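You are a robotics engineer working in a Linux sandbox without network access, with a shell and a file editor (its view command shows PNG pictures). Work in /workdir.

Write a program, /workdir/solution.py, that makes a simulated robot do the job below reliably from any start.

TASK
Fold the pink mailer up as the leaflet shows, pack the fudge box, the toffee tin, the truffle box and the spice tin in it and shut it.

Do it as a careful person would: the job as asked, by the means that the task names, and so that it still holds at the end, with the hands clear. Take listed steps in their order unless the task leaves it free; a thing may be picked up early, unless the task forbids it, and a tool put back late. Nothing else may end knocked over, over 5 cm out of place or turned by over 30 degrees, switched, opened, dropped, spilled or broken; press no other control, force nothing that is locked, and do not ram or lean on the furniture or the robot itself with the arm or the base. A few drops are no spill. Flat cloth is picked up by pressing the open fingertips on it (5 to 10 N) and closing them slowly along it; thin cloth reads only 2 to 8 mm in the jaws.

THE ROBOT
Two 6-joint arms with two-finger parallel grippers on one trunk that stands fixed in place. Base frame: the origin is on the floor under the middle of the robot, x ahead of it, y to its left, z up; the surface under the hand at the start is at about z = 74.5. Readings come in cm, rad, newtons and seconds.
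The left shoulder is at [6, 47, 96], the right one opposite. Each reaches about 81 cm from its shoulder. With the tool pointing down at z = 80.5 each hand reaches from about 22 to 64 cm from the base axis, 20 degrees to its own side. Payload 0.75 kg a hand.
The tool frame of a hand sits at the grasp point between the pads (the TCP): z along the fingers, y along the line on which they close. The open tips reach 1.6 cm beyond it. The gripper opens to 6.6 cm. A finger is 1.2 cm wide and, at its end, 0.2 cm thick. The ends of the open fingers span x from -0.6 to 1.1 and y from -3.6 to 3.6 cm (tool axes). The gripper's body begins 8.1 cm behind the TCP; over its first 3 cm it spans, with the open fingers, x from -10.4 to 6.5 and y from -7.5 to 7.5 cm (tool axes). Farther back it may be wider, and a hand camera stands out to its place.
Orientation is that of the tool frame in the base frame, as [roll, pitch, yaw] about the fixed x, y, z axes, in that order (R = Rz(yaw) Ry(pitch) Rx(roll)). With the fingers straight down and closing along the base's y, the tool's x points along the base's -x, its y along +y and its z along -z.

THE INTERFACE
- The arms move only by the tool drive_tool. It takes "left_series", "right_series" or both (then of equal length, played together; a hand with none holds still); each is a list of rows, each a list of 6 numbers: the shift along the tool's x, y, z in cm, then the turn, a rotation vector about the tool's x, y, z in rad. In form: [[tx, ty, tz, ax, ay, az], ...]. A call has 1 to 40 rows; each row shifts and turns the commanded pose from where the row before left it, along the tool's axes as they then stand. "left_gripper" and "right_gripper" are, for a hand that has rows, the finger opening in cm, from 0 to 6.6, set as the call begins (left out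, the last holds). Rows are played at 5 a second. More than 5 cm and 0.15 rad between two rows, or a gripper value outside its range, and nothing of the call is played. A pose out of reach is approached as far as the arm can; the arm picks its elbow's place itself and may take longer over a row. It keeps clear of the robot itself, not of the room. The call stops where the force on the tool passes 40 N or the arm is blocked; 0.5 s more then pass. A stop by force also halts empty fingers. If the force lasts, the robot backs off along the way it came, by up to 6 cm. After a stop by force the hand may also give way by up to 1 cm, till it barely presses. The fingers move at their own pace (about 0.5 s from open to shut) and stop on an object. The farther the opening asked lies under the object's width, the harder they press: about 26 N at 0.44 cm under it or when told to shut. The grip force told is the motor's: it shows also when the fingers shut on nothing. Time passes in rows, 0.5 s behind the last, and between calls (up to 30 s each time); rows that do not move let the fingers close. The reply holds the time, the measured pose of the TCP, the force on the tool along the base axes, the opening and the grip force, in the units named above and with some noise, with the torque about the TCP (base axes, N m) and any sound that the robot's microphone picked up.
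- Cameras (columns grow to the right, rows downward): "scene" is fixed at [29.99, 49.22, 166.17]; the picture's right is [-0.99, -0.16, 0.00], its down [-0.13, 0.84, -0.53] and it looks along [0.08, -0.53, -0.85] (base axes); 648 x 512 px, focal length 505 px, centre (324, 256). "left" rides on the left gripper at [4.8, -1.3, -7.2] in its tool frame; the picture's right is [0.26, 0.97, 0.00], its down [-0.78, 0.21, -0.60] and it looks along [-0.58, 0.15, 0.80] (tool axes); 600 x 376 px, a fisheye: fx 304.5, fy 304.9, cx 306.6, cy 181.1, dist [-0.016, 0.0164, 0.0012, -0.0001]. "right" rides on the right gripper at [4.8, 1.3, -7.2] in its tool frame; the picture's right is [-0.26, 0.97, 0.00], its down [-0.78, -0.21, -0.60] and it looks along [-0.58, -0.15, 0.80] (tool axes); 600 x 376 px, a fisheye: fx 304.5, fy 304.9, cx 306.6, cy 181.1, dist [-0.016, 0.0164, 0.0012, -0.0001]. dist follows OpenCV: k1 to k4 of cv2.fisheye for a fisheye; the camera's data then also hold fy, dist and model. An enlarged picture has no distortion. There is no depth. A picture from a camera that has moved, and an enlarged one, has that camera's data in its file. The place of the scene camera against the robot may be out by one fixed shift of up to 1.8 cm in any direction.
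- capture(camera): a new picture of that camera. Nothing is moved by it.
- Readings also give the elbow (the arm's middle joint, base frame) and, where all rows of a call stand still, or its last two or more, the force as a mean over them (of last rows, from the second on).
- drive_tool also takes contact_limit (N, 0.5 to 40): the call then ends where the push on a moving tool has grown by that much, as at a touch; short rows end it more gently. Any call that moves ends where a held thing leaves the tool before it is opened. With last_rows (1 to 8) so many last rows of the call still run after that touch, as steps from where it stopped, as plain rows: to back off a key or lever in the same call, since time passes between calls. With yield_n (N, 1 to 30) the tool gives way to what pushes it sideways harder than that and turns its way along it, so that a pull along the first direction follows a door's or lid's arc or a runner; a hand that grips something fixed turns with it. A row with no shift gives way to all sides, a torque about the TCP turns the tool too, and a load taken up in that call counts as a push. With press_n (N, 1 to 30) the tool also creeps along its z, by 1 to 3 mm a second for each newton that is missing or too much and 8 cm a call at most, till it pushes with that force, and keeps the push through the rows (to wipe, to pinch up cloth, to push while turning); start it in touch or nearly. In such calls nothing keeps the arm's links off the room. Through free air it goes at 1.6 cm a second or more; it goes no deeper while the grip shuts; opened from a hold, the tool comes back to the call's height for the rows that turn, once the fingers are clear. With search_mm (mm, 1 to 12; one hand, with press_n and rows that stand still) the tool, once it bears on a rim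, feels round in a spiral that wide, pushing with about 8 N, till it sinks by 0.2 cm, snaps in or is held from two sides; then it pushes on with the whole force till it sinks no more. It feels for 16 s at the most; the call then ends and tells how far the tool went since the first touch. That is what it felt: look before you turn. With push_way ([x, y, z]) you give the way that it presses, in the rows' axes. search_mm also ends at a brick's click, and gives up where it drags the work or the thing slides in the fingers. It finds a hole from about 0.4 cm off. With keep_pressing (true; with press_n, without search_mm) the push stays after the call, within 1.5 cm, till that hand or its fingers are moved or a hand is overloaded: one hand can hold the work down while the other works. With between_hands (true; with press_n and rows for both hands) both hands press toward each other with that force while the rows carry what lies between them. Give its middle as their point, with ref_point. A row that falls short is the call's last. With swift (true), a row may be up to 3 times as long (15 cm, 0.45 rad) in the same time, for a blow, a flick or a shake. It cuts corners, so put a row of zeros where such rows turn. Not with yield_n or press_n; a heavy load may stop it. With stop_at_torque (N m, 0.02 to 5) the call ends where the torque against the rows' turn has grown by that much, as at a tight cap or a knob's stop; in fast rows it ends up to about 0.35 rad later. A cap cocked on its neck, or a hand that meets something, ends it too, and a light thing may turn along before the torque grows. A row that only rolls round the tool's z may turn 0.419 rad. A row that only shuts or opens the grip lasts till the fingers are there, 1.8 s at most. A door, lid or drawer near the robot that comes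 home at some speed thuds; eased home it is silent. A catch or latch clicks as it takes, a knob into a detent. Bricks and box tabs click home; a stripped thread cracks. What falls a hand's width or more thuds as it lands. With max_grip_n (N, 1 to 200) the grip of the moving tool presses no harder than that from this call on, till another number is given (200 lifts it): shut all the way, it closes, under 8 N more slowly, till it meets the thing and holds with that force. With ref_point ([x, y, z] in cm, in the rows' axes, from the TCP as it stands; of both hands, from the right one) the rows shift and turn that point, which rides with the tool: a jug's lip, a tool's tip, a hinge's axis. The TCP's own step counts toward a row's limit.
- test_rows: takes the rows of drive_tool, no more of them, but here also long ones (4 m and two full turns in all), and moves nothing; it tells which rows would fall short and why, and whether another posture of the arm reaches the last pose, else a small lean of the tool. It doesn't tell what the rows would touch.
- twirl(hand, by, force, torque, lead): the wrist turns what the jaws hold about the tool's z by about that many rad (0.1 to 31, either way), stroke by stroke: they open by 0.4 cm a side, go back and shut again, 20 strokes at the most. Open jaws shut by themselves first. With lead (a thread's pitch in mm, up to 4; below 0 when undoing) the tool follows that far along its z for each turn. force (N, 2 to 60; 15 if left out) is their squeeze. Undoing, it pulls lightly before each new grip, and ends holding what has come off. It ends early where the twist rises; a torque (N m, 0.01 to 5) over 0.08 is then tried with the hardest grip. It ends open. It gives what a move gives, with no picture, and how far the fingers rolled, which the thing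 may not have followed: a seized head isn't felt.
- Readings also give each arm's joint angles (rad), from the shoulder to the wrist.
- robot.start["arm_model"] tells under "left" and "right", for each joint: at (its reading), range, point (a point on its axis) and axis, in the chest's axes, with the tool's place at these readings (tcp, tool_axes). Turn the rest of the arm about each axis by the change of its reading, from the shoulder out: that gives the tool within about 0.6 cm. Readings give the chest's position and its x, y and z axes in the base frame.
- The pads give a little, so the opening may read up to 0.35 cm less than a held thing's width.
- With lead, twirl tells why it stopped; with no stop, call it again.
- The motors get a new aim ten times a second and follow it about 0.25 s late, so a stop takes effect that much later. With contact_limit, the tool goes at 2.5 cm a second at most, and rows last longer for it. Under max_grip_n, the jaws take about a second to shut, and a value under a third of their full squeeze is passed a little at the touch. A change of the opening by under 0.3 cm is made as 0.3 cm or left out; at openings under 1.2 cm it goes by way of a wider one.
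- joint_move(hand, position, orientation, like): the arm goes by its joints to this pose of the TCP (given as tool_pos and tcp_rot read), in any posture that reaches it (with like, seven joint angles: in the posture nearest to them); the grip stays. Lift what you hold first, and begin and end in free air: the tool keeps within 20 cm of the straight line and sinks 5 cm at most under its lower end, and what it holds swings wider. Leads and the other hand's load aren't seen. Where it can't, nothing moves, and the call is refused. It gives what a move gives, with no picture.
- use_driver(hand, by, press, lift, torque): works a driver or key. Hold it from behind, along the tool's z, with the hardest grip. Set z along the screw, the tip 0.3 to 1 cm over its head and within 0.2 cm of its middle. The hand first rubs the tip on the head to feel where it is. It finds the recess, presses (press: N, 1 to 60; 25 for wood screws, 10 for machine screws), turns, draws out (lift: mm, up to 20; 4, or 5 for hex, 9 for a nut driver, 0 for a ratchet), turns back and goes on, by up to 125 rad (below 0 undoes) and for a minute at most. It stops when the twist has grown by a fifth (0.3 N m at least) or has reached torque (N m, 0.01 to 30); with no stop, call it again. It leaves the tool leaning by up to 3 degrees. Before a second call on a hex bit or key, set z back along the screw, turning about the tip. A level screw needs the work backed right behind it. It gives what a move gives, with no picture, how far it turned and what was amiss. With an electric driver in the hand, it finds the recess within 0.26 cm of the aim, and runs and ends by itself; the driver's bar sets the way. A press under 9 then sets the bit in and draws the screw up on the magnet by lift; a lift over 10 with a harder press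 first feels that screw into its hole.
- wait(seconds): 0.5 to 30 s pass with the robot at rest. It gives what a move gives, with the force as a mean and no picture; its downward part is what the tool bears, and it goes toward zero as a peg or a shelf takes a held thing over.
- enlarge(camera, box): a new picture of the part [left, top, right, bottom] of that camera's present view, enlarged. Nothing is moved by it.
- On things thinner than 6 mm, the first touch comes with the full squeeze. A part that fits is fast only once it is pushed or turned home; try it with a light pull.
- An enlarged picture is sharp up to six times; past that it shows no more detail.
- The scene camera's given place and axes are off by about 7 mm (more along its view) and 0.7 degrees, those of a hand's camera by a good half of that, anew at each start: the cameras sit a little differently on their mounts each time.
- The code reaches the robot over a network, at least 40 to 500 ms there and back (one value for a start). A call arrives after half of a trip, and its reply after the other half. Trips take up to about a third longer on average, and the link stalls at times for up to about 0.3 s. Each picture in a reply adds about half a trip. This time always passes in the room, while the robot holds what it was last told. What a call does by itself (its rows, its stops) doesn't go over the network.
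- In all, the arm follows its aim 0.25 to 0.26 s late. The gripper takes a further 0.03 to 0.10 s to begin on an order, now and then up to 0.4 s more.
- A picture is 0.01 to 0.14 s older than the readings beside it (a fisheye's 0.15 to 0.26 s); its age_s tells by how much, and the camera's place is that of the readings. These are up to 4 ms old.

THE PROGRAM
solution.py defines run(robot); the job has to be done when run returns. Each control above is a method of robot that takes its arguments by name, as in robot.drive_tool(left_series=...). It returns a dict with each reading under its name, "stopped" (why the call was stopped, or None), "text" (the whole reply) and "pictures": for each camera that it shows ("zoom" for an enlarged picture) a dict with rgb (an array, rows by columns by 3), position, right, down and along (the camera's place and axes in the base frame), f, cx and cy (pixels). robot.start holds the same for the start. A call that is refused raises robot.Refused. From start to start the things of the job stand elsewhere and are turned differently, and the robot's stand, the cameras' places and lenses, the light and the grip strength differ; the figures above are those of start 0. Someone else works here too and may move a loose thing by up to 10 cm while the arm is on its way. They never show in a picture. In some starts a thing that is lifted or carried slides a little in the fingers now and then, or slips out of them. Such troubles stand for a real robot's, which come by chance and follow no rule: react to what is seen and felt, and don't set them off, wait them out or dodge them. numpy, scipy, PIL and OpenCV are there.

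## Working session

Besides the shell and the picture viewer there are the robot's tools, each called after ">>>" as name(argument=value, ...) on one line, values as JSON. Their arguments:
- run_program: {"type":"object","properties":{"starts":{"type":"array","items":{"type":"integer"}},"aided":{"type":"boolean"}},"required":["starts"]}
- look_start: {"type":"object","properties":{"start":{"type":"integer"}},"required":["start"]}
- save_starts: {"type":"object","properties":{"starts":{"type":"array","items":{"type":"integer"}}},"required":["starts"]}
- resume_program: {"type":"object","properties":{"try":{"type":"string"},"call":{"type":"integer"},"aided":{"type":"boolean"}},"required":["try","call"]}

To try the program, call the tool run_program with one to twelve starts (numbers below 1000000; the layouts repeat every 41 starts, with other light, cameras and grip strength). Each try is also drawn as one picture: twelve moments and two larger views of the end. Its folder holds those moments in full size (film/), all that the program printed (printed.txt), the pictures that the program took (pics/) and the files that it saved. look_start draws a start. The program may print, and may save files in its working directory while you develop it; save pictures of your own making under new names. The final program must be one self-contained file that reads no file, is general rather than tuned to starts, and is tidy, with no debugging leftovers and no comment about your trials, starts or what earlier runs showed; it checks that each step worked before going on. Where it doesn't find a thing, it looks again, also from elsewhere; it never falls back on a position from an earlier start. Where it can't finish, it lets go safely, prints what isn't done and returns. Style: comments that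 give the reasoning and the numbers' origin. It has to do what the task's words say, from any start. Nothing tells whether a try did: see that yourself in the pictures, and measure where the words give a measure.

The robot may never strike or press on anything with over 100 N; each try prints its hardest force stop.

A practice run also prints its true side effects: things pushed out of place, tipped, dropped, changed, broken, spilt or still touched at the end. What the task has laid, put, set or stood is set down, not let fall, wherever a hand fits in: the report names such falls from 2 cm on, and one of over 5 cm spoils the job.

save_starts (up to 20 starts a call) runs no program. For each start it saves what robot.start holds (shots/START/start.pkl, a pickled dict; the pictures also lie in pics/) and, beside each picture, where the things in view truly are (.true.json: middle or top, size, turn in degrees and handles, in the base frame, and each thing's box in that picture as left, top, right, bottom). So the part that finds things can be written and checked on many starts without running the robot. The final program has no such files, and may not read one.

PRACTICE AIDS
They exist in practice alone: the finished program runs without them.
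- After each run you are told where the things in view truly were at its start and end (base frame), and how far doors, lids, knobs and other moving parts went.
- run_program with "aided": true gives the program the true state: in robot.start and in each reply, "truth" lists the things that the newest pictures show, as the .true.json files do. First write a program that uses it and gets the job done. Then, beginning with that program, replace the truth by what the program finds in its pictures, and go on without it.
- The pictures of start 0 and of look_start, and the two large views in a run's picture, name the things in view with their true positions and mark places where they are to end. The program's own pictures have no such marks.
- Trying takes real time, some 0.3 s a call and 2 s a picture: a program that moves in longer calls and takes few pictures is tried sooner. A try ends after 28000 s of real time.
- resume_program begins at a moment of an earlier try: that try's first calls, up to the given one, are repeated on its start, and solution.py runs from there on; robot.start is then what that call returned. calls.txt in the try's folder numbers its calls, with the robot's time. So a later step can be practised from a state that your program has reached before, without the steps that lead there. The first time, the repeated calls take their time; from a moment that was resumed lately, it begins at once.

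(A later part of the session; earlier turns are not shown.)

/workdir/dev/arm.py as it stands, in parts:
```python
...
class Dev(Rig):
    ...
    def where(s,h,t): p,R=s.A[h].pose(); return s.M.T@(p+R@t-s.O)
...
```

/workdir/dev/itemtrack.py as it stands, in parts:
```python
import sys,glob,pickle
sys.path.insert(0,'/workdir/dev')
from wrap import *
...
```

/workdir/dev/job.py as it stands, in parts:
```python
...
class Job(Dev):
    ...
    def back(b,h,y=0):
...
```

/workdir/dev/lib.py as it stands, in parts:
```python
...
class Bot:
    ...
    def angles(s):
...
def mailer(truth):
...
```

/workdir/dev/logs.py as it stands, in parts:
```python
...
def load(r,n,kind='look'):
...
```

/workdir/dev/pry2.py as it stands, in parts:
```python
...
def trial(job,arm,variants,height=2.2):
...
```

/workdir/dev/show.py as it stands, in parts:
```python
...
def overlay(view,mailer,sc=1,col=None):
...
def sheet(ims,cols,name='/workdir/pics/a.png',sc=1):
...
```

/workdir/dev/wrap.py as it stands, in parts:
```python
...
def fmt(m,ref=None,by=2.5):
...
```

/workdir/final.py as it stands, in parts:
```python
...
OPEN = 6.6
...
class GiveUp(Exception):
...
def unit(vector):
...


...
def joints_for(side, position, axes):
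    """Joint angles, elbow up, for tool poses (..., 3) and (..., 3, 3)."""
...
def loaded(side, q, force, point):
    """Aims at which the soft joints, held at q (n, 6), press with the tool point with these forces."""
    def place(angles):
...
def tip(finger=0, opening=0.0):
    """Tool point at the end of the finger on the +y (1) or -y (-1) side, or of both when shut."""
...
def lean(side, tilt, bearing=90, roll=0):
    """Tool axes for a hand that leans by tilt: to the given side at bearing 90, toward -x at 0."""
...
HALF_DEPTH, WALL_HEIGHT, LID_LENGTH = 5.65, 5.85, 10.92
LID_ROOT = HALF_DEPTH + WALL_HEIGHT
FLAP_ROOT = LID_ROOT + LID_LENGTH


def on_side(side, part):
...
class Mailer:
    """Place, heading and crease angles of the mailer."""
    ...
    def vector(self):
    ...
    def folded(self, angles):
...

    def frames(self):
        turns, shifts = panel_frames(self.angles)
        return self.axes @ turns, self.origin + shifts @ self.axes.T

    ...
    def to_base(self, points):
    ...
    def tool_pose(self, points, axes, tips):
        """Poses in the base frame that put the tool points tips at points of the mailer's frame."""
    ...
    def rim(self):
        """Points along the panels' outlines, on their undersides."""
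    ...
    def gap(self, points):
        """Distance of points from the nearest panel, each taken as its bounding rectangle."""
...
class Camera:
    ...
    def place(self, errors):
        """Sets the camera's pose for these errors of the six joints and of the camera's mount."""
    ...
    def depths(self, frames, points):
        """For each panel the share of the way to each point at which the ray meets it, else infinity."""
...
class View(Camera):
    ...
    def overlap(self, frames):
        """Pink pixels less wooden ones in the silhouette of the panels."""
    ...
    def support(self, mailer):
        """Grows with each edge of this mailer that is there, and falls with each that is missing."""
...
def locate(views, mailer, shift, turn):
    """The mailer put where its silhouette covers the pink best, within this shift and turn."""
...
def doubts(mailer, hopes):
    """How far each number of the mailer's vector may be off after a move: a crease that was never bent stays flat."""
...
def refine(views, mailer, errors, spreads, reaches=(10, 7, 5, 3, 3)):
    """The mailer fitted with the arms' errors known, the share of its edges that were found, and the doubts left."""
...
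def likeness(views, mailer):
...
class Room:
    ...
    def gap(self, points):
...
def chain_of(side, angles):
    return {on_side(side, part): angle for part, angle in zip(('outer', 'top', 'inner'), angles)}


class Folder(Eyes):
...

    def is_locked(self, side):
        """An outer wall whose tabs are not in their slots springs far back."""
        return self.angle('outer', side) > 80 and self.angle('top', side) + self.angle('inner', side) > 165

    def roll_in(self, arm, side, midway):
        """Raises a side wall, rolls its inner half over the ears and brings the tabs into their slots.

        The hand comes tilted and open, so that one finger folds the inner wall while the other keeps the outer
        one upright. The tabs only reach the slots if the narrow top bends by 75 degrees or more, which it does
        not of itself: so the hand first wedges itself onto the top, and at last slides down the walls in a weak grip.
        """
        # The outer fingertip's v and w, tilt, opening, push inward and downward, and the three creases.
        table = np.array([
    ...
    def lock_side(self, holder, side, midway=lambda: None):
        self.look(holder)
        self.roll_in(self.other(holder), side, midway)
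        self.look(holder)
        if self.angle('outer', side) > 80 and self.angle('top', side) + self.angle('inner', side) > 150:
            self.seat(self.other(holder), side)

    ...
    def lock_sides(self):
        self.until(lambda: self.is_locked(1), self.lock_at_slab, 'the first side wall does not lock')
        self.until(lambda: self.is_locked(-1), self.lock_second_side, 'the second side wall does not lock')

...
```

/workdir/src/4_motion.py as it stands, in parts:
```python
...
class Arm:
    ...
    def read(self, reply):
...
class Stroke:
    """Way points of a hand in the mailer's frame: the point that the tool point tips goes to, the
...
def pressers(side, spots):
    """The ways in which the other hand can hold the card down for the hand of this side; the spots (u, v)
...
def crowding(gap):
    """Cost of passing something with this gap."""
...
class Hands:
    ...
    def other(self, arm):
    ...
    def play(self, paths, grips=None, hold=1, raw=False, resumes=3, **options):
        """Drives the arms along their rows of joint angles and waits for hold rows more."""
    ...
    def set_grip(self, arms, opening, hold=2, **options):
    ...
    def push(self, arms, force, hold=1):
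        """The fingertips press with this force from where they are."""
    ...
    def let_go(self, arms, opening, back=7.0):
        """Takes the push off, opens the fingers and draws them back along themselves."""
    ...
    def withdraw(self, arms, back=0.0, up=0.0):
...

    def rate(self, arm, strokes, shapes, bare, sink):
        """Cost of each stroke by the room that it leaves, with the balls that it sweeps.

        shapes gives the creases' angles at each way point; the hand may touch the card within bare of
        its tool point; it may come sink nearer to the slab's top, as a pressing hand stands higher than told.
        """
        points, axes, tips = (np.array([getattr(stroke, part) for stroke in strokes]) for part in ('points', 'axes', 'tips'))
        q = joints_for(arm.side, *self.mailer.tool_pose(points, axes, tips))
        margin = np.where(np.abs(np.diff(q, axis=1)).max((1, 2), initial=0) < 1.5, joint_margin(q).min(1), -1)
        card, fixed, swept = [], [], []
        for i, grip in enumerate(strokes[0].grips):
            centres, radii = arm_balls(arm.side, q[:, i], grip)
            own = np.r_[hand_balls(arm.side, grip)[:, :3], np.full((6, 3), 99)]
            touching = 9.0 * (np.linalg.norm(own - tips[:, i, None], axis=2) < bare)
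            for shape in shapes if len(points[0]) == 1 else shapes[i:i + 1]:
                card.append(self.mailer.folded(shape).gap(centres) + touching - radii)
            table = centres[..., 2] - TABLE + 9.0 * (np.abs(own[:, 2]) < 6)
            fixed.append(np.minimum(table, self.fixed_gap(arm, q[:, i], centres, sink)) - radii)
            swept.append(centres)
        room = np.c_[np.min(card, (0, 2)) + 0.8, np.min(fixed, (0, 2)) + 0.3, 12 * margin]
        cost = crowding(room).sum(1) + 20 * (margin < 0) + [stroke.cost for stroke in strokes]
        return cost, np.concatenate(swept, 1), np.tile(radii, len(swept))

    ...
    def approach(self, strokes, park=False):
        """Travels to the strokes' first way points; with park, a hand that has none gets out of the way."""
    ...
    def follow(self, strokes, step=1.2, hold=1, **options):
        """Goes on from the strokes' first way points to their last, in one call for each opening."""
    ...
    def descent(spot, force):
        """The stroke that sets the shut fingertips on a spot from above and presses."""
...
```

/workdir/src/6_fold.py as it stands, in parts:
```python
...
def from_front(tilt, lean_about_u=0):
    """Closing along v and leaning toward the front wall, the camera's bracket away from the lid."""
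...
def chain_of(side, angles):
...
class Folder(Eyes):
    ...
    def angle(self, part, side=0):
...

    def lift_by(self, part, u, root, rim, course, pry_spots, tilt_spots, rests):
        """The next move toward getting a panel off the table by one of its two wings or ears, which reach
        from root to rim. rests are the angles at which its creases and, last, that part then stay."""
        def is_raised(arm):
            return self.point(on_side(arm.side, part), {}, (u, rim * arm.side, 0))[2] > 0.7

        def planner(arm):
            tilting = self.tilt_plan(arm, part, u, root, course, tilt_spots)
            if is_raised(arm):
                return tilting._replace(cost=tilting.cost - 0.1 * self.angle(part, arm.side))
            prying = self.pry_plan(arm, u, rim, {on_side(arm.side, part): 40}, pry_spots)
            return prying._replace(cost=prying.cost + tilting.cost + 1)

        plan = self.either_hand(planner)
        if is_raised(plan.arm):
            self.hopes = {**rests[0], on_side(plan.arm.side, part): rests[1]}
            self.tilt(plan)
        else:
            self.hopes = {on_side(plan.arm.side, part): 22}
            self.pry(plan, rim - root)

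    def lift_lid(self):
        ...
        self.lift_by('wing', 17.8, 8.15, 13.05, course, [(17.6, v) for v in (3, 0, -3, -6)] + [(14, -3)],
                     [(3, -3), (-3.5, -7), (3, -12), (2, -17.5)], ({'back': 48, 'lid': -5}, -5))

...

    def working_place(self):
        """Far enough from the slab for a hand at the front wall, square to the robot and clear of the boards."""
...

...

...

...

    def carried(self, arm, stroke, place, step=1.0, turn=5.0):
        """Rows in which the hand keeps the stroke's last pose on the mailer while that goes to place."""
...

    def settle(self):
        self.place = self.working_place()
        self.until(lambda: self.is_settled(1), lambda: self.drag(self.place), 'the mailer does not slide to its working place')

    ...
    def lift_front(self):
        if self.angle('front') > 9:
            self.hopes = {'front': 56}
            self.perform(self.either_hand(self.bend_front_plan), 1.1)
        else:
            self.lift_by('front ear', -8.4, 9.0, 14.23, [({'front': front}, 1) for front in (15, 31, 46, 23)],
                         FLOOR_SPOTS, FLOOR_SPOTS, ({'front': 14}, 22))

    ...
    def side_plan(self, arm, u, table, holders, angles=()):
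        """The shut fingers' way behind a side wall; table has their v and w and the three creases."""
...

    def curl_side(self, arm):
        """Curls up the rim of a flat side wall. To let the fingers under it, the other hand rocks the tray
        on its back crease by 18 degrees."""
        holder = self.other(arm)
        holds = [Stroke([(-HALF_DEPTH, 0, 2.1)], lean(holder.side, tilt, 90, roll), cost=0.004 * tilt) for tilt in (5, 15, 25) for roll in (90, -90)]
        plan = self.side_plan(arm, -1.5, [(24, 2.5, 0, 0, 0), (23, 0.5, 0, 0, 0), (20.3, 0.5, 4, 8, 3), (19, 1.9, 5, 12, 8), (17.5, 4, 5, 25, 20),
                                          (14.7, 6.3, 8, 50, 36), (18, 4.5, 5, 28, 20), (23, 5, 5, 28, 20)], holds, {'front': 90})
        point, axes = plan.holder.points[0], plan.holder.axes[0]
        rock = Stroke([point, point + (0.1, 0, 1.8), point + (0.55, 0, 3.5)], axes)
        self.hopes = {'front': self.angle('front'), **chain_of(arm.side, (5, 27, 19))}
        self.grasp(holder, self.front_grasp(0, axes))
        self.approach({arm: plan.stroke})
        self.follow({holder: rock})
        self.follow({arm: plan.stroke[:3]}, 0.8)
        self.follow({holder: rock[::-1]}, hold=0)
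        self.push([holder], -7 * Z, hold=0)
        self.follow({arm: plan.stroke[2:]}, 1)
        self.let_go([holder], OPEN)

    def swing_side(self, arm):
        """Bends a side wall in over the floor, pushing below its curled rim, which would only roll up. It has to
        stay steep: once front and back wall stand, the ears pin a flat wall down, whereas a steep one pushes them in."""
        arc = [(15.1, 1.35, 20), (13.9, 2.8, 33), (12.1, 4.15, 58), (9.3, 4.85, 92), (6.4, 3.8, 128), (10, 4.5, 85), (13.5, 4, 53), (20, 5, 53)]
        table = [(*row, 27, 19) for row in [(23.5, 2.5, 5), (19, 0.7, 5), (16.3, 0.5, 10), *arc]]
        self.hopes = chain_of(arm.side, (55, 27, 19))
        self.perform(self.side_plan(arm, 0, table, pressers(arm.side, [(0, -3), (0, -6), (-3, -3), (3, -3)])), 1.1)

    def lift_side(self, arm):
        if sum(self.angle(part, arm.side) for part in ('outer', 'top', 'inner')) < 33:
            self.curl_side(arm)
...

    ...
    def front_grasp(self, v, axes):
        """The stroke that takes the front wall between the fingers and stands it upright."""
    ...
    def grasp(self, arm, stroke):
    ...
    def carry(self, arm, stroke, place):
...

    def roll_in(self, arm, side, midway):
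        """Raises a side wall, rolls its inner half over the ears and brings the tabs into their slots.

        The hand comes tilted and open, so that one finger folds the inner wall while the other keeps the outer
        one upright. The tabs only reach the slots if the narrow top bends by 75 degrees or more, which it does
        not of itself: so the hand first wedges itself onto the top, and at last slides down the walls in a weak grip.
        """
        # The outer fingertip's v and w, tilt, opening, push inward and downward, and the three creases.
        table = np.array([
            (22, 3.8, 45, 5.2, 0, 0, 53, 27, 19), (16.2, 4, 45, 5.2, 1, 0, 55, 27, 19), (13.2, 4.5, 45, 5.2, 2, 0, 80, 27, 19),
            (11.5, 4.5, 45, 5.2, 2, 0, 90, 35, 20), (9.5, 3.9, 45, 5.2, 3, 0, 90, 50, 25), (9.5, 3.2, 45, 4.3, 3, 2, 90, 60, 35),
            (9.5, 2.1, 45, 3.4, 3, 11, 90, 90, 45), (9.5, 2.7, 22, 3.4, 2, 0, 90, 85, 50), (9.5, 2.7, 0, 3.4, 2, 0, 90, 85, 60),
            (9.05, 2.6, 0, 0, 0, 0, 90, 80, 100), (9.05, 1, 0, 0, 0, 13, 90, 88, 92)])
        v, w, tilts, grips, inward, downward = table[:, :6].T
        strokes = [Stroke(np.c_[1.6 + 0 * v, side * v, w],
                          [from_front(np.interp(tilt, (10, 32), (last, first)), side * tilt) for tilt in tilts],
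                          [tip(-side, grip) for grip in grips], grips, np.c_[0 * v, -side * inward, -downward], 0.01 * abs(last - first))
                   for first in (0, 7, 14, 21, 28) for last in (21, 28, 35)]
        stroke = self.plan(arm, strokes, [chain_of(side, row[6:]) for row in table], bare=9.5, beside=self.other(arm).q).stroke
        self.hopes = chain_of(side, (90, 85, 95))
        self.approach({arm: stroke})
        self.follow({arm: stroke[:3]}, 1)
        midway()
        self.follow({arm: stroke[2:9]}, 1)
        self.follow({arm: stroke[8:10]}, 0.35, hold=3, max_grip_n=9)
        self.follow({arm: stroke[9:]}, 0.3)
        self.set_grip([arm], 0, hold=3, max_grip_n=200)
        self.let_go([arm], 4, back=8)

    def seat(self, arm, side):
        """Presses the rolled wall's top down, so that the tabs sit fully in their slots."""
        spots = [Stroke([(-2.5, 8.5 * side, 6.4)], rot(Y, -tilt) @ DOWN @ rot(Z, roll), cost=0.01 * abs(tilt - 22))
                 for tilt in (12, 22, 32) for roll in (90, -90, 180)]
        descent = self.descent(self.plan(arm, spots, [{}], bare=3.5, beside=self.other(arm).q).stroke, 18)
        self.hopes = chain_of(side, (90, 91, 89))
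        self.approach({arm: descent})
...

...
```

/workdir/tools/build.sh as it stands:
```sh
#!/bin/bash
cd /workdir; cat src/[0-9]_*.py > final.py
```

```bash
cd /workdir && cat > /tmp/ed.py <<'E'
import re
p='/workdir/src/6_fold.py'; s=open(p).read()
def sub(a,b,c=1):
    global s
    assert s.count(a)>=1,a
    s=s.replace(a,b,c)
def between(a,b,new):
    global s
    i=s.index(a); j=s.index(b,i); s=s[:i]+new+s[j:]
between('    def roll_in(','    def seat(','''    def roll_in(self, arm, side, midway):
        """Raises a side wall, rolls its inner half over the ears and squeezes the tabs into their slots.

        Of the two creases beside the narrow top, the one that gives first takes all of the bend, and the tabs
        only reach the slots if they share it. So the hand, tilted and barely open, first bends the outer one: its
        lower fingertip slides down the outer wall and thereby guides the upper one onto the top. Then it opens,
        stands up and folds the inner wall; the squeeze comes low down, where it swings the tabs home.
        """
        top, inner = self.angle('top', side), self.angle('inner', side)
        over = 5.6 if top + inner > 70 else 6.2         # a wall that has been rolled before stands lower
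        # The lower fingertip's u, v and w, tilt, opening, push inward and downward, and the three creases.
        table = np.array([
            (-0.5, 21, 3.3, 50, 1.7, 0, 0, 53, top, inner), (-0.5, 14.3, 3.3, 50, 1.7, 0, 0, 53, top, inner),
            (-0.5, 12.4, 4.3, 50, 1.7, 2, 0, 70, top, inner), (-0.5, 11.2, 5.1, 50, 1.7, 2, 0, 83, top, inner),
            (-0.5, 10.7, over, 50, 1.7, 3, 0, 90, top, inner), (-0.5, 9.45, 5.5, 50, 1.7, 5, 3, 90, 55, inner),
            (-0.5, 9.45, 4.7, 50, 1.7, 4, 12, 90, 95, inner), (0.5, 9.45, 4.8, 48, 3.7, 3, 0, 90, 52, inner),
            (1.6, 9.4, 4.05, 30, 3.7, 3, 0, 90, 75, 30), (1.6, 9.4, 3.6, 14, 3.7, 3, 0, 90, 90, 35), (1.6, 9.4, 3.1, 3, 3.7, 2, 0, 90, 90, 45),
            (1.6, 9.4, 2.8, 0, 3, 1, 0, 90, 90, 55), (1.6, 9.4, 0.9, 0, 3, 1, 0, 90, 90, 65), (1.6, 9.4, 1.2, 0, 1, 0, 0, 90, 88, 88)])
        tilts, grips, inward, downward = table[:, 3:7].T
        strokes = [Stroke(table[:, :3] * (1, side, 1),
                          [from_front(np.interp(tilt, (10, 32), (last, first)), side * tilt) for tilt in tilts],
                          [tip(-side, grip) for grip in grips], grips, np.c_[0 * tilts, -side * inward, -downward],
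                          0.01 * (abs(last - first) + first))
                   for first in (0, 7, 14, 21, 28) for last in (21, 28, 35)]
        stroke = self.plan(arm, strokes, [chain_of(side, row[7:]) for row in table], bare=9.5, beside=self.other(arm).q).stroke
        self.hopes = chain_of(side, (90, 85, 95))
        self.approach({arm: stroke})
        self.follow({arm: stroke[:4]}, 1)
        midway()
        self.follow({arm: stroke[3:7]}, 0.4, hold=2)
        self.follow({arm: stroke[6:]}, 1)
        self.set_grip([arm], 0, hold=4)
        self.let_go([arm], 4, back=8)

''')
between('    def working_place(','    def carried(','''    def free_place(self, depths):
        """The place at one of these x that is most nearly central and square to the robot, with a clear way
        there and with room for the fingers beyond the side walls."""
        start = self.mailer.vector()[:3]
        outline = np.r_[(self.mailer.rim()[::5] - self.mailer.origin) @ self.mailer.axes, [(0, 23.5, 0.5), (0, -23.5, 0.5)]]

        def cost(place):
            gaps = self.room.gap(np.array([Mailer(*pose).to_base(outline) for pose in np.linspace(start, place, 5)[1:]]))
            return (crowding(gaps[-1].min() - 1) + crowding(gaps.min()) + 20 * (gaps < 0.3).mean()
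                    + np.abs(place - (depths[0], 0, 0)) @ (0.05, 0.02, 0.04))

        return min(np.array(list(itertools.product(depths, range(-12, 9, 2), range(-10, 11, 5)))), key=cost)

    def drag(self, place):
        """Both hands press on the flat side walls and slide the mailer."""
        there, spots = Mailer(*place, self.mailer.angles), {}
        for arm in self.arms:
            options = pressers(-arm.side, [(1, -17.5), (4, -17.5)])
            costs = sum(self.rate(arm, options, [{}], 2.2, 0, mailer)[0] for mailer in (self.mailer, there))
            spots[arm] = self.descent(options[costs.argmin()], 10)
        self.approach(spots)
        self.follow(spots, 0.8)
        pull = 3 * unit(there.origin - self.mailer.origin + 1e-6 * Z) - 10 * Z
        self.play({arm: loaded(arm.side, self.carried(arm, spot, place, 0.8, 2.3), pull, tip()) for arm, spot in spots.items()})
        self.mailer = there
        self.withdraw(self.arms, up=3)

''')
sub('''        self.place = self.working_place()
''','''        """Brings the mailer far enough from the slab for a hand at its front wall."""
        self.place = self.free_place((36.5, 38))
''')
sub("pry_spots, tilt_spots, rests):","pry_spots, tilt_spots, rests, shift):")
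sub("rests are the angles at which its creases and, last, that part then stay.\"\"\"","rests are the angles at which its creases and, last, that part then stay. Where the\n        hands have no room or reach, the mailer is first slid by shift along x.\"\"\"")
sub('''        if is_raised(plan.arm):
            self.hopes = {**rests''','''        if plan.cost > 12:
            self.drag(self.free_place([self.mailer.origin[0] + shift]))
        elif is_raised(plan.arm):
            self.hopes = {**rests''')
sub("({'back': 48, 'lid': -5}, -5))","({'back': 45, 'lid': 4}, -4), -3)")
sub("({'front': 14}, 22))","({'front': 10}, 26), 2)")
sub("self.hopes = {'front': 56}","self.hopes = {'front': 47}")
between('    def curl_side(','    def swing_side(','''    def curl_side(self, arm):
        """Curls up the rim of a flat side wall. To let the fingers under it, the other hand rocks the tray
        on its back crease by 18 degrees; at last it draws back the tray, which creeps away when let go."""
        holder = self.other(arm)
        holds = [Stroke([(-HALF_DEPTH, 0, 2.1)], lean(holder.side, tilt, 90, roll), cost=0.004 * tilt) for tilt in (5, 15, 25) for roll in (90, -90)]
        plan = self.side_plan(arm, -1.5, [(24, 2.5, 0, 0, 0), (23, 0.5, 0, 0, 0), (20.3, 0.5, 4, 4, 6), (19, 1.9, 8, 6, 14), (17.5, 4, 12, 12, 25),
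                                          (15.5, 5.5, 15, 15, 50), (18, 4.5, 8, 8, 30), (23, 5, 5, 0, 24)], holds, {'front': 90})
        point, axes = plan.holder.points[0], plan.holder.axes[0]
        rock = Stroke([point, point + (0.1, 0, 1.8), point + (0.55, 0, 3.5)], axes)
        self.hopes = {'front': 49, **chain_of(arm.side, (5, 1, 24))}
        self.grasp(holder, self.front_grasp(0, axes))
        self.approach({arm: plan.stroke})
        self.follow({holder: rock})
        self.follow({arm: plan.stroke[:3]}, 0.8)
        self.follow({holder: rock[::-1]}, hold=0)
        self.push([holder], -7 * Z, hold=0)
        self.follow({arm: plan.stroke[2:]}, 1)
        self.withdraw([arm], back=4)
        self.carry(holder, plan.holder, self.place - 1.2 * X)
        self.let_go([holder], OPEN)

''')
sub("table = [(*row, 27, 19) for row","table = [(*row, 1, 24) for row")
sub("chain_of(arm.side, (55, 27, 19))","chain_of(arm.side, (55, 1, 24))")
sub("('outer', 'top', 'inner')) < 33:","('outer', 'top', 'inner')) < 18:")
open(p,'w').write(s)
p='/workdir/src/4_motion.py'; s=open(p).read()
sub("def rate(self, arm, strokes, shapes, bare, sink):","def rate(self, arm, strokes, shapes, bare, sink, mailer=None):")
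sub('''        points, axes, tips = (np.array([getattr''','''        mailer = mailer or self.mailer
        points, axes, tips = (np.array([getattr''')
sub("q = joints_for(arm.side, *self.mailer.tool_pose(points, axes, tips))","q = joints_for(arm.side, *mailer.tool_pose(points, axes, tips))")
sub("card.append(self.mailer.folded(shape)","card.append(mailer.folded(shape)")
open(p,'w').write(s)
E
tools/py /tmp/ed.py && tools/build.sh && (time STOP=pack tools/py tools/dry.py 9 15 7 2>&1 | cut -c1-900) 
```

```text
== 9
pry 0 l30.2 l24.9 r1.3 r1.5: tilt 1 l30.2 l25.0 r1.3: drag 0: pry 0 l0.4 l0.2 r0.5 r0.3: tilt 1 l0.4 r0.5 r0.3: bend_front_plan 2 l0.8 r0.8: fold_ear 0 l0.5: fold_ear 0 l0.4: fold_ear 0 r0.6: fold_ear 0 r0.6: curl_side 0 l1.2: swing_side 1 l0.9: curl_side 0 r0.9: swing_side 1 r1.0: turn 0: turn 0 r0.5 r0.1: lock_second_side 0 l1.3 l0.1: END 186 492.6
 cpu 25
== 15
pry 0 l1.7 l0.4 r1.5 r0.5: tilt 1 l1.7 l0.5 r1.5: drag 0: pry 0 l0.4 l0.2 r0.6 r0.4: tilt 1 l0.4 r0.6 r0.4: bend_front_plan 2 l0.8 r0.8: fold_ear 0 l0.5: fold_ear 0 l0.4: fold_ear 0 r0.6: fold_ear 0 r0.6: curl_side 0 l0.7: swing_side 1 l0.8: curl_side 0 r1.0: swing_side 1 r1.1: turn 0: turn 0 r0.5 r0.1: lock_second_side 0 l1.0 l0.1: END 187 501.8
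 cpu 25
== 7
pry 0 l1.5 l0.7 r1.4 r0.7: tilt 1 l1.5 l0.5 r1.4: drag 0: pry 0 l0.4 l0.2 r0.5 r0.3: tilt 1 l0.4 r0.5 r0.3: bend_front_plan 2 l0.8 r0.8: fold_ear 0 l0.5: fold_ear 0 l0.4: fold_ear 0 r0.6: fold_ear 0 r0.6: curl_side 0 l0.7: swing_side 1 l0.8: curl_side 0 r1.1: swing_side 1 r1.3: turn 0: turn 0 r0.5 r0.1: lock_second_side 0 l0.9 l0.1: END 186 501.6
 cpu 23
real	1m13.220s
user	1m11.271s
sys	0m2.094s
```

```bash
cd /workdir && sed -n '/^def search/,$p' src/2_vision.py && sed -n '/    def look(/,/    def spot/p' src/5_look.py
```

```text
def search(score, start, steps, rounds=3):
    """Climbs the score along each coordinate, with the steps halved from round to round."""
    best, value = np.array(start, float), score(np.array(start, float))
    for scale in 0.5 ** np.arange(rounds):
        for _ in range(12):
            trials = [best + sign * scale * step for step in np.diag(steps)[np.array(steps) > 0] for sign in (1, -1)]
            values = [score(trial) for trial in trials]
            if max(values) <= value:
                break
            best, value = trials[int(np.argmax(values))], max(values)
    return best


def locate(views, mailer, shift, turn):
    """The mailer put where its silhouette covers the pink best, within this shift and turn."""
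    turns, shifts = panel_frames(mailer.angles)

    def score(pose):
        axes = rot(Z, pose[2])
        return sum(view.overlap((axes @ turns, shifts @ axes.T + (pose[0], pose[1], TABLE))) for view in views)

    shifted, turned = (step * np.arange(-(span // step), span // step + 1) for span, step in ((shift, 3), (turn, 12)))
    grid = mailer.vector()[:3] + np.array(list(itertools.product(shifted, shifted, turned)))
    starts = grid[np.argsort([-score(pose) for pose in grid])[:3]]
    return Mailer(*max((search(score, start, (1.5, 1.5, 6), 4) for start in starts), key=score), mailer.angles)


def errors_of(side):
    return slice(MAILER_SIZE + 12 * (side < 0), MAILER_SIZE + 12 * (side < 0) + 12)


def fit(views, guess, mean, covariance, reaches=(10, 7, 5, 3, 3)):
    """Draws the model's edges onto those in the pictures, looking less far in each round.

    Returns the estimate, its covariance and the share of the edges in sight that were found.
    """
    size, total = len(mean), len(mean) + 6 * len(views)
    prior = np.diag(np.r_[np.zeros(size), np.tile(VIEW_ERRORS ** -2, len(views))])
    prior[:size, :size] = np.linalg.inv(covariance)
    estimate, mean = (np.r_[vector, np.zeros(total - size)] for vector in (guess, mean))

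    def place_views():
        for i, view in enumerate(views):
            view.place(estimate[errors_of(view.arm.side)] + np.r_[np.zeros(6), estimate[size + 6 * i:size + 6 * i + 6]])

    for reach in reaches:
        place_views()
        mailer, parts = Mailer.from_vector(estimate[:MAILER_SIZE]), []
        for i, view in enumerate(views):
            offsets, weights, by_mailer, by_camera, in_sight = view.measure(mailer, reach)
            rates = np.zeros((len(offsets), total))
            rates[:, :MAILER_SIZE], rates[:, errors_of(view.arm.side)] = by_mailer, by_camera
            rates[:, size + 6 * i:size + 6 * i + 6] = by_camera[:, 6:]
            parts.append((offsets, weights, rates, [in_sight]))
        offsets, weights, rates, in_sight = (np.concatenate(part) for part in zip(*parts))
        change, noise = np.zeros(total), max(0.7, reach / 5)
        for tolerance in (3, 3, 1.5, 1, 1):
            # Neighbouring samples share their errors, so about six of them count as one.
            trust = weights / (1 + ((offsets - rates @ change) / (noise * tolerance)) ** 2) / (6 * noise ** 2)
            information = rates.T @ (rates * trust[:, None]) + prior
            change = np.linalg.solve(information, rates.T @ (trust * offsets) + prior @ (mean - estimate))
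        estimate = estimate + change
    place_views()
    found = weights[np.abs(offsets - rates @ change) < 1.5].sum() / (in_sight.sum() + 20)
    return estimate[:size], np.linalg.inv(information)[:size, :size], found


def doubts(mailer, hopes):
    """How far each number of the mailer's vector may be off after a move: a crease that was never bent stays flat."""
    return np.r_[2.0, 2.0, 8.0, [12.0 if name in hopes else 3.0 if mailer.angles[name] > 4 else 0.6 for name in CREASES]]


def refine(views, mailer, errors, spreads, reaches=(10, 7, 5, 3, 3)):
    """The mailer fitted with the arms' errors known, the share of its edges that were found, and the doubts left."""
    mean = np.r_[mailer.vector(), errors]
    estimate, covariance, found = fit(views, mean, mean, np.diag(np.r_[spreads, np.full(len(errors), 1e-6)] ** 2), reaches)
    return Sighting(Mailer.from_vector(estimate[:MAILER_SIZE]), found, np.sqrt(covariance.diagonal()[:MAILER_SIZE]))


def likeness(views, mailer):
    frames = mailer.frames()
    return sum(view.support(mailer) + 0.1 * view.overlap(frames) for view in views)


def interpret(views, before, hopes, errors, lost):
    """The mailer that explains the views best, whether or not the creases in hopes went as hoped."""
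    spreads, results = doubts(before, hopes), []
    for mailer in (before.folded(hopes), before)[:1 + bool(hopes)]:
        mailer = locate(views, mailer, *((12, 180) if lost else (0, 0)))
        mailer = refine(views, mailer, errors, spreads).mailer
        for name in hopes:
            trials = [mailer.folded({name: angle}) for angle in (mailer.angles[name], *range(-6, 125, 3))]
            mailer = max(trials, key=lambda trial: likeness(views, trial) - 0.05 * abs(trial.angles[name] - mailer.angles[name]))
        results.append(refine(views, mailer, errors, spreads, (5, 3, 3)))
    return max(results, key=lambda result: likeness(views, result.mailer))
    def look(self, holder=None):
        """Fits the mailer to new pictures, from further places as long as they leave it in doubt."""
        views, errors = [], np.r_[self.left.errors, self.right.errors]
        known = np.diag(doubts(self.mailer, self.hopes) ** -2)
        for turn in range(4):
            poses = self.vantage(holder, known)
            try:
                self.retire(poses)
            except Setback:
                pass
            new = [self.view(arm) for arm in poses]
            known = known + sum(view.information(self.mailer.folded(self.hopes)) for view in new)
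            views = views[-2:] + new
            sighting = self.interpret(views, errors)
            if sighting.found > 0.4 and (sighting.doubts.max() < 4 or turn):
                self.mailer, self.hopes = sighting.mailer, {}
                return
        raise GiveUp('the mailer cannot be made out')

    def interpret(self, views, errors):
        sighting = interpret(views, self.mailer, self.hopes, errors, False)
        return sighting if sighting.found > 0.4 else interpret(views, self.mailer, self.hopes, errors, True)

    def spot(self, item, views, middle, reach):
```

```bash
cd /workdir && cat dev/vistest.py && cat dev/logs.py && sed -n '1,/^def search/p' src/2_vision.py
```

```text
import os; os.environ['OMP_NUM_THREADS']=os.environ['OPENBLAS_NUM_THREADS']='1'
from logs import *
from multiprocessing import Pool
cv2.setNumThreads(1)
def one(f):
    d=pickle.load(open(f,'rb')); T=d['truth']
    if not hasattr(T,'seen') or 'pose' not in T.seen: return None
    V=[mkview(a) for a in d['views']]; t=time.process_time()
    j=F.Job.__new__(F.Job); j.mailer=d['before']; j.hopes=d['hopes']; j.held=False
    S=F.Job.interpret(j,V,d['errors']); m=S.mailer; t=time.process_time()-t
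    A=lambda mm,n: mm.angles[n]+(mm.angles[n.replace('top','inner')] if n.endswith('top') else 0)
    bad=[f"{AB[n]}{'+I' if n.endswith('top') else ''}={A(m,n):.0f}/{A(T,n):.0f}{'*' if n in d['hopes'] else ''}±{S.doubts[3+i]:.0f}" for i,n in enumerate(F.CREASES) if n in T.seen and not n.endswith('inner') and abs(A(m,n)-A(T,n))>(12 if n.endswith('top') else 7)]
    e=m.vector()[:3]-T.vector()[:3]; pb=(np.abs(e)>(.9,.9,2.5)).any()
    return f.split('/')[-2].replace('start','')+' '+f[-7:-4],len(V),S.found,bad,e if pb else '',t
if __name__=='__main__':
    fs=[f for a in sys.argv[1:] for f in sorted(glob.glob('/workdir/runs/'+(a.replace(':','*/look')+'.pkl' if ':' in a else a+'*/look*.pkl')))]
    R=[r for r in Pool(2).map(one,fs,1) if r]
    for r in R:
        if r[3] or len(r[4]) or r[2]<.45: print(r[0],r[1],f'{r[2]:.2f}',*r[3],r[4])
    print(len(R),'looks; bad',sum(bool(r[3] or len(r[4])) for r in R),'mean t %.1f'%np.mean([r[5] for r in R]),'found pct',np.percentile([r[2] for r in R],(5,25,50,75))*100)
from wrap import *
from show import *
import glob
def mkview(a):
    pic={**a['pic'],'rgb':cv2.imdecode(a['pic']['rgb'],1)}
    arm=pickle.loads(a['arm']); fix([arm]); return F.View(arm,pic,pickle.loads(a['other']))
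def run_dir(r): return sorted(glob.glob(f'/workdir/runs/{"" if r=="last" else r}*'))[-1]
def load(r,n,kind='look'):
    d=pickle.load(open(f'{run_dir(r)}/{kind}{int(n):03d}.pkl','rb')); d['V']=[mkview(a) for a in d['views']]; return d
if __name__=='__main__':
    ims=[]
    for n in sys.argv[3:]:
        d=load(sys.argv[1],n); m,f,_=F.interpret(d['V'],d['before'],d['hopes'],d['errors'],False); print(n,fmt(m),round(f,2),'| truth',fmt(d['truth']))
        ims+=[overlay(v,m) for v in d['V']]
    sheet(ims,2,sc=float(sys.argv[2]))

# ------------------------------------------------------------------------- seeing the mailer

# The estimate is one vector: the mailer's place and angles, then twelve errors of each arm.
MAILER_SIZE = 3 + len(CREASES)
ARM_ERRORS = np.r_[np.radians([0.5, 0.5, 0.5, 1.5, 1.5, 2.5]), 0.3, 0.3, 0.3, np.radians([0.35, 0.35, 0.35])]
VIEW_ERRORS = np.r_[0.07, 0.07, 0.07, np.radians([0.25, 0.25, 0.25])]     # what the arm's errors leave unexplained
Sighting = namedtuple('Sighting', 'mailer found doubts')
BALL = np.array([unit(way) for way in itertools.product((-1, 0, 1), repeat=3) if any(way)])


class Camera:
    """A hand camera at given joint readings, with what it has in sight there."""

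    def __init__(self, arm, joints, others=()):
        self.arm, self.joints = arm, joints.copy()
        self.place(arm.errors)
        self.free = self.uncovered(others)

    def place(self, errors):
        """Sets the camera's pose for these errors of the six joints and of the camera's mount."""
        q = self.joints + errors[:6]
        position, axes = pose_of(self.arm.side, q)
        self.eye = position + axes @ (self.arm.mount[0] + errors[6:9])
        self.axes = axes @ matrix_of(errors[9:]) @ self.arm.mount[1]
        self.twists = np.r_[joint_twists(self.arm.side, q), twists(axes.T), twists(axes.T, self.eye)]

    def project(self, points):
        lens, local = self.arm.lens, (points - self.eye) @ self.axes
        across = np.maximum(np.hypot(local[..., 0], local[..., 1]), 1e-9)
        angle = np.minimum(np.arctan2(across, local[..., 2]), 1.8)
        scale = angle * np.polyval([*lens['dist'][::-1], 1], angle ** 2) / across
        return local[..., :2] * scale[..., None] * (lens['f'], lens['fy']) + (lens['cx'] - 0.5, lens['cy'] - 0.5)

    def uncovered(self, others):
        """Marks the pixels that neither the hand's own fingers nor the other arm cover."""
        covered = np.zeros(self.arm.lens['size'], np.uint8)
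        centres, radii = arm_balls(self.arm.side, (self.joints + self.arm.errors[:6])[None], OPEN)
        pixels = self.project(centres[0, :24, None] + (radii[:24, None, None] + 0.1) * BALL)
        outlines = list(pixels.reshape(2, -1, 2))
        for other in others:
            centres, radii = arm_balls(other.side, other.q[None], other.opening)
            ahead = (centres[0] - self.eye) @ self.axes[:, 2] > 2
            outlines += list(self.project(centres[0, ahead, None] + (radii[ahead, None, None] + 0.5) * BALL))
        for outline in outlines:
            cv2.fillConvexPoly(covered, cv2.convexHull(outline.astype(np.int32)), 1)
        return cv2.dilate(covered, np.ones((7, 7), np.uint8)) == 0

    def sample(self, image, pixels, order=1):
        return map_coordinates(image, [pixels[..., 1], pixels[..., 0]], order=order, mode='constant')

    def depths(self, frames, points):
        """For each panel the share of the way to each point at which the ray meets it, else infinity."""
        turns, shifts = frames
        eyes = np.einsum('ki,kij->kj', self.eye - shifts, turns)[:, None]
        rays = (points - self.eye) @ turns
        share = (CARD / 2 - eyes[..., 2]) / np.where(rays[..., 2] == 0, 1e-9, rays[..., 2])
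        met = panel_at(eyes[..., :2] + share[..., None] * rays[..., :2]) == np.arange(len(NAMES))[:, None]
        return np.where(met & (share > 0), share, np.inf)

    def clear_of_slab(self, points):
        """Whether the rays to these points stay above the slab as far as they run behind its face."""
        face, top, rays = SLAB_FACE + 0.5, SLAB_TOP + 0.5, points - self.eye
        share = (face - self.eye[0]) / np.where(rays[:, 0] == 0, 1e-9, rays[:, 0])
        grazing = (share > 0) & (share < 1) & (self.eye[2] + share * rays[:, 2] < top)
        return ~grazing & ((points[:, 0] > face) | (points[:, 2] > top))

    def edges(self, mailer):
        """The cut edges and sharp creases in sight, each on the face that its panel shows."""
        frames = turns, shifts = mailer.frames()
        folds = np.abs(np.r_[90, mailer.vector()[3:]])
        chosen = np.flatnonzero(folds[EDGE_CREASE] > 35)
        panel = EDGE_PANEL[chosen]
        faces = np.einsum('ki,ki->k', self.eye - shifts, turns[:, :, 2]) > CARD / 2
        points = np.einsum('nij,nj->ni', turns[panel], np.c_[EDGE_POINT[chosen], CARD * faces[panel]]) + shifts[panel]
        pixels = self.project(points)
        seen = self.sample(self.free, pixels, 0) & self.clear_of_slab(points)
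        chosen, panel, points, pixels = chosen[seen], panel[seen], points[seen], pixels[seen]
        depths = self.depths(frames, points)
        depths[panel, np.arange(len(panel))] = np.inf
        seen = depths.min(0, initial=np.inf) > 0.996
        chosen, panel, points, pixels = chosen[seen], panel[seen], points[seen], pixels[seen]
        along, out = (np.einsum('nij,nj->ni', turns[panel, :, :2], way[chosen]) for way in (EDGE_ALONG, EDGE_OUT))
        tangent = self.project(points + 0.1 * along) - pixels
        length = np.maximum(np.linalg.norm(tangent, axis=1), 1e-6)
        normals = tangent[:, ::-1] * (1, -1) / length[:, None]
        widths = ((self.project(points + 0.1 * out) - pixels) * normals).sum(1)
        normals *= np.where(widths < 0, -1, 1)[:, None]
        sideways = np.cross(points - self.eye, along)
        sideways *= (0.5 * np.sign((sideways * out).sum(1)) / np.linalg.norm(sideways, axis=1))[:, None]
        bare = np.isinf(self.depths(frames, points + sideways).min(0, initial=np.inf))
        weights = np.minimum(length, 1.2) * np.where(EDGE_CREASE[chosen] > 0, np.where(bare, 0.7, 0.3), 1)
        return Edges(panel, points, pixels, normals, bare, weights * np.clip(np.abs(widths) / 0.25, 0.3, 1))

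    def rates(self, mailer, edges):
        """Pixels by which each edge moves across itself for a unit of the mailer's vector and of the arm's errors."""
        moved = self.project(edges.points[:, None] + 0.01 * np.eye(3)) - edges.pixels[:, None]
        rates = 100 * np.einsum('nij,nj->ni', moved, edges.normals)
        rates = np.c_[rates, np.cross(edges.points, rates)]
        moves = np.c_[np.ones((len(rates), 3)), MOVES_WITH[edges.panel, 1:]]
        return rates @ mailer.twists().T * moves, -rates @ self.twists.T

    def information(self, mailer):
        """The inverse covariance of the mailer's vector that a picture from here would give."""
        edges = self.edges(mailer)
        by_mailer, by_camera = self.rates(mailer, edges)
        rates = np.c_[by_mailer, by_camera[:, 6:]]
        full = rates.T @ (rates * (edges.weights * np.where(edges.bare, 0.1, 0.03))[:, None])
        shared, own = full[:MAILER_SIZE, MAILER_SIZE:], full[MAILER_SIZE:, MAILER_SIZE:] + np.diag((1.5 * VIEW_ERRORS) ** -2)
        return full[:MAILER_SIZE, :MAILER_SIZE] - shared @ np.linalg.solve(own, shared.T)


class View(Camera):
    """A picture of a hand camera, prepared for finding the card in it."""

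    def __init__(self, arm, picture, other):
        super().__init__(arm, arm.measured, [other])
        self.rgb = picture['rgb']
        smooth = cv2.GaussianBlur(self.rgb.astype(np.float32), (0, 0), 0.8)
        self.logs = np.log(smooth + 25)         # ratios of colours hardly change with the light
        self.pinkness, self.brightness = self.logs @ np.float32((1, -2, 1)), self.logs.mean(2)
        self.free &= smooth.max(2) > 12
        red, green, blue = smooth.transpose(2, 0, 1)
        hue = (0.36 * (red - green) - (green - blue)) / (np.ptp(smooth, axis=2) + 10)    # card > 0 > wood
        wooden = self.free & (hue < -0.1) & (smooth[..., 0] > 90)
        self.wood = np.median(np.r_[-np.diff(self.logs[wooden][::7]), [(0.24, 0.33)]], axis=0)
        self.votes = cv2.resize(np.clip(5 * hue, -1, 1) * self.free, None, fx=0.25, fy=0.25, interpolation=cv2.INTER_AREA)

    def overlap(self, frames):
        """Pink pixels less wooden ones in the silhouette of the panels."""
        turns, shifts = frames
        points = np.einsum('nij,nj->ni', turns[OUTLINE_PANEL, :, :2], OUTLINE_POINT) + shifts[OUTLINE_PANEL]
        silhouette = np.zeros(self.votes.shape, np.uint8)
        for outline in np.split((self.project(points) * 4 - 6).astype(np.int32), OUTLINE_STARTS):
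            cv2.fillPoly(silhouette, [outline], 1, shift=4)
        return float((self.votes * silhouette).sum())

    def evidence(self, edges, reach):
        """How much the picture looks like each edge, from 0 to 1, at whole pixels up to reach off it."""
        steps = np.arange(-reach - 1.5, reach + 1.6)
        pixels = edges.pixels[:, None] + steps[:, None] * edges.normals[:, None]
        pinkness, brightness, free = (self.sample(image, pixels, order) for image, order in
                                      ((self.pinkness, 1), (self.brightness, 1), (self.free, 0)))
        drop = (pinkness[:, :-3] - pinkness[:, 3:]) / 0.12
        step = np.abs(brightness[:, :-3] - brightness[:, 3:]) / 0.15
        strength = np.where(edges.bare[:, None], drop, np.maximum(drop, step)).clip(0)
        return strength / np.sqrt(1 + strength ** 2) * free[:, :-3] * free[:, 3:] * (pinkness[:, :-3] > -0.04)

    def support(self, mailer):
        """Grows with each edge of this mailer that is there, and falls with each that is missing."""
        edges = self.edges(mailer)
        return (edges.weights * ((self.evidence(edges, 2) * (0.85, 0.96, 1, 0.96, 0.85)).max(1) - 0.4)).sum()

    def measure(self, mailer, reach):
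        """Offsets of the edges found from those expected, weights, and their rates per mailer and camera error."""
        edges = self.edges(mailer)
        evidence = self.evidence(edges, reach + 1)
        steps, rows = np.arange(-reach - 1, reach + 2), np.arange(len(evidence))
        best = 1 + (evidence * np.exp(-0.25 * (steps / reach) ** 2))[:, 1:-1].argmax(1)
        before, peak, after = (evidence[rows, best + shift] for shift in (-1, 0, 1))
        offsets = steps[best] + np.clip(0.5 * (before - after) / np.minimum(before - 2 * peak + after, -1e-6), -1, 1)
        return offsets, edges.weights * np.clip(2 * peak - 0.5, 0, 1), *self.rates(mailer, edges), edges.weights.sum()


def search(score, start, steps, rounds=3):
```

```bash
cd /workdir && tools/py dev/logs.py 132_start9 0.6 32 39
```

```text
32 [20.5,0.5,-18] RW=36 0.18 | truth [34.6,-11.1,-12] 
39 [20.7,0.3,-18] RW=39 0.21 | truth [34.6,-11.1,-12] 
```

View /workdir/pics/a.png

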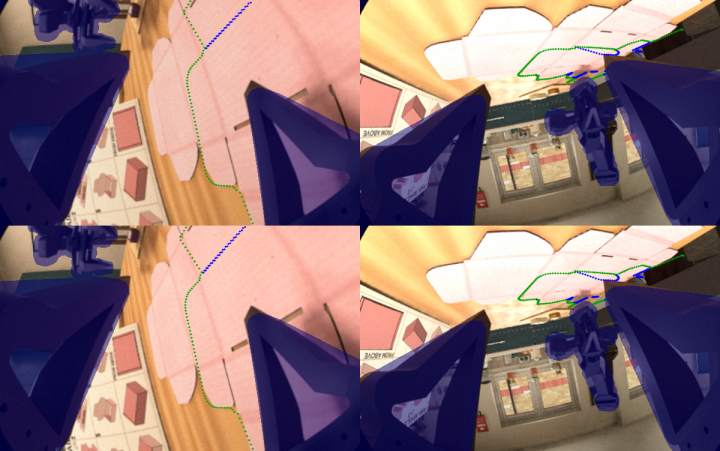

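```bash
cd /workdir && cat > /tmp/t.py <<'E'
import sys; sys.path.insert(0,'/workdir/dev')
from logs import *
d=load('132_start9',32); V=d['V']
print(fmt(d['before']),d['hopes'])
for v in V: v.place(d['errors'][12*(v.arm.side<0):][:12])
for m in (d['before'],d['truth'],F.locate(V,d['before'],0,0),Mailer(20.5,.5,-18)):
    print(fmt(m),[round(v.overlap(m.frames())) for v in V],[round(v.support(m)) for v in V],F.refine(V,m,d['errors'],F.doubts(m,d['hopes']))[1])
ims=[]
for v in V:
    ims+=[overlay(v,d['before']),cv2.resize(np.repeat(((v.votes+1)*127).astype(np.uint8)[...,None],3,2),(600,376))]
sheet(ims,2,sc=.55)
E
tools/py /tmp/t.py; head -3 runs/132_start9/printed.txt
```

```text
[34.4,-11.5,-13]  {'right wing': 22}
[34.4,-11.5,-13]  [1826, -1356] [70, 52] 0.6872367741660274
[34.6,-11.1,-12]  [1760, -1280] [32, 12] 0.6828030955694856
[20.2,-1.2,-16]  [1648, -158] [-11, -4] 0.18829870044807903
[20.5,0.5,-18]  [1591, -129] [-16, -4] 0.17839750093273557
calibrated 19 32.8 [ 34.4 -11.5 -13.5] [34.6,-11.1,-12] 
   [-1.6  0.4  0.1  2.2 -2.8  0.7] [-0.8 -0.2  0.3] lag [[0, -12, -5, -3, -3, 2], [4, 19, 8, -3, 6, 7]]
   [ 0.2 -0.1  0.1 -1.8  1.5  0.1] [-0.3 -0.1  0.5] lag [[-2, -10, -7, 1, -3, -8], [-1, 17, 6, 4, 9, 1]]
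```

View /workdir/pics/a.png

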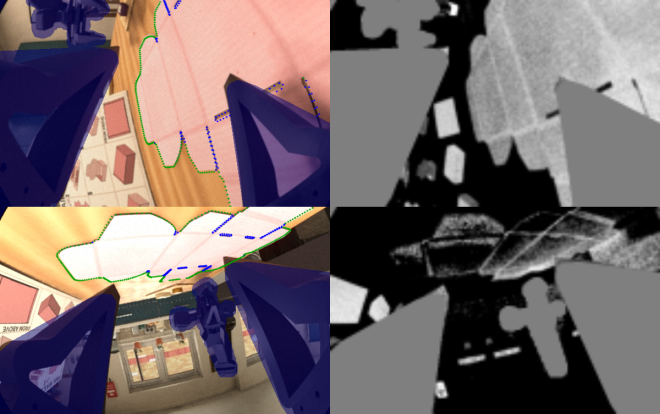

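```bash
cd /workdir && cat > /tmp/e.py <<'E'
def load(n):
    global s,p
    import glob
    p=glob.glob(f'/workdir/src/{n}_*.py')[0] if isinstance(n,int) else n; s=open(p).read()
def sub(a,b,c=1):
    global s
    assert s.count(a)>=1,a
    s=s.replace(a,b,c); open(p,'w').write(s)
def between(a,b,new):
    global s
    i=s.index(a); j=s.index(b,i) if b else len(s); s=s[:i]+new+s[j:]; open(p,'w').write(s)
E
cp /tmp/e.py dev/ed.py; cat > /tmp/ed.py <<'E'
import sys; sys.path.insert(0,'/workdir/dev')
from ed import *
load(2)
sub('''        self.votes = cv2.resize(np.clip(5 * hue, -1, 1) * self.free, None''','''        votes = np.where(smooth.min(2) > 215, 0.3, np.clip(5 * hue, -1, 1))     # overexposed, card goes white and wood yellow
        self.votes = cv2.resize(votes * self.free, None''')
between('def interpret(views',None,'''def shape_up(views, mailer, hopes, errors, spreads):
    """Fits the mailer, trying every angle for each of the creases in hopes."""
    mailer = refine(views, mailer, errors, spreads).mailer
    for name in hopes:
        trials = [mailer.folded({name: angle}) for angle in (mailer.angles[name], *range(-6, 125, 3))]
        mailer = max(trials, key=lambda trial: likeness(views, trial) - 0.05 * abs(trial.angles[name] - mailer.angles[name]))
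    return refine(views, mailer, errors, spreads, (5, 3, 3))


def interpret(views, before, hopes, errors):
    """The mailer that explains the views best, whether or not the creases in hopes went as hoped
    and whether it has stayed, slid a little or been moved far."""
    spreads, shapes = doubts(before, hopes), (before.folded(hopes), before)[:1 + bool(hopes)]
    results = [shape_up(views, shape, hopes, errors, spreads) for shape in shapes]
    for span in ((0, 0), (12, 180)):
        for shape, stayed in zip(shapes, results):
            moved = locate(views, shape, *span)
            if (np.abs(moved.vector() - stayed.mailer.vector())[:3] > (0.5, 0.5, 2)).any():
                results.append(shape_up(views, moved, hopes, errors, spreads))
        best = max(results, key=lambda result: likeness(views, result.mailer))
        if best.found > 0.45:
            break
    return best
''')
load(5)
sub('''        sighting = interpret(views, self.mailer, self.hopes, errors, False)
        return sighting if sighting.found > 0.4 else interpret(views, self.mailer, self.hopes, errors, True)
''','''        return interpret(views, self.mailer, self.hopes, errors)
''')
sub("self.mailer, self.hopes = sighting.mailer, {}","self.mailer, self.hopes = sighting.mailer.trued(), {}")
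load(1)
sub('''    def frames(self):
''','''    def is_locked(self, side):
        """Whether this side wall is rolled in; one whose tabs are not in their slots springs far back."""
        outer, top, inner = (self.angles[on_side(side, part)] for part in CHAIN)
        return outer > 80 and top + inner > 160

    def trued(self):
        """With the locked side walls square, and the ears that are hidden in them too."""
        return self.folded({on_side(side, part): 90.0 for side in (1, -1) if self.is_locked(side)
                            for part in (*CHAIN, 'back ear', 'front ear')})

    def frames(self):
''')
sub("FLAP_ROOT = LID_ROOT + LID_LENGTH\n","FLAP_ROOT = LID_ROOT + LID_LENGTH\nCHAIN = ('outer', 'top', 'inner')        # the three panels of a side wall\n")
load(6)
sub("zip(('outer', 'top', 'inner'), angles)","zip(CHAIN, angles)")
sub("for part in ('outer', 'top', 'inner')) < 18","for part in CHAIN) < 18")
between("    def is_locked(","    def roll_in(","")
sub("self.is_locked(1)","self.mailer.is_locked(1)"); sub("self.is_locked(-1)","self.mailer.is_locked(-1)")
sub("if self.angle('outer', side) > 80 and self.angle('top', side) + self.angle('inner', side) > 150:","if self.mailer.is_locked(side):")
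load('/workdir/dev/logs.py'); sub("d['errors'],False)","d['errors'])")
E
tools/py /tmp/ed.py && tools/build.sh && grep -n "is_locked\|interpret(" final.py | cut -c1-140; (time tools/py dev/vistest.py 132_start9 132_start0 132_start12 123_start5:174 123_start5:239 123_start5:316 125_start3:275 131_start0:388 2>&1 | cut -c1-150)
```

```text
333:    def is_locked(self, side):
340:        return self.folded({on_side(side, part): 90.0 for side in (1, -1) if self.is_locked(side)
636:def interpret(views, before, hopes, errors):
1226:            sighting = self.interpret(views, errors)
1232:    def interpret(self, views, errors):
1233:        return interpret(views, self.mailer, self.hopes, errors)
1709:        if self.mailer.is_locked(side):
1753:        self.until(lambda: self.mailer.is_locked(1), self.lock_at_slab, 'the first side wall does not lock')
1754:        self.until(lambda: self.mailer.is_locked(-1), self.lock_second_side, 'the second side wall does not lock')
132_9 347 1 0.65 LF=78/87±1 
132_0 206 2 0.70 LF=70/79±1 
132_0 285 2 0.23 [2.2 0.5 1.2]
132_0 300 1 0.68 RO=47/38±3 
132_0 344 2 0.58 LT+I=188/104*±4 
132_12 105 2 0.62 RF=19/28*±1 
132_12 230 2 0.64 LB=86/78±2 
132_12 322 1 0.70 LB=78/85±3 
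132_12 372 1 0.74 LT+I=99/114*±9 LB=78/89±3 LF=82/89±3 
123_5 174 2 0.34 
123_5 239 2 0.37 
123_5 316 1 0.67 RT+I=-12/179*±8 
125_3 275 2 0.30 front=70/51*±1 LB=91/81±1 LF=88/80±2 [ 1.   0.3 -0.7]
131_0 388 2 0.42 front=68/54*±1 LB=89/80±1 
104 looks; bad 12 mean t 1.5 found pct [52.6 64.8 69.5 73.5]
real	1m24.029s
user	2m42.574s
sys	0m0.660s
```

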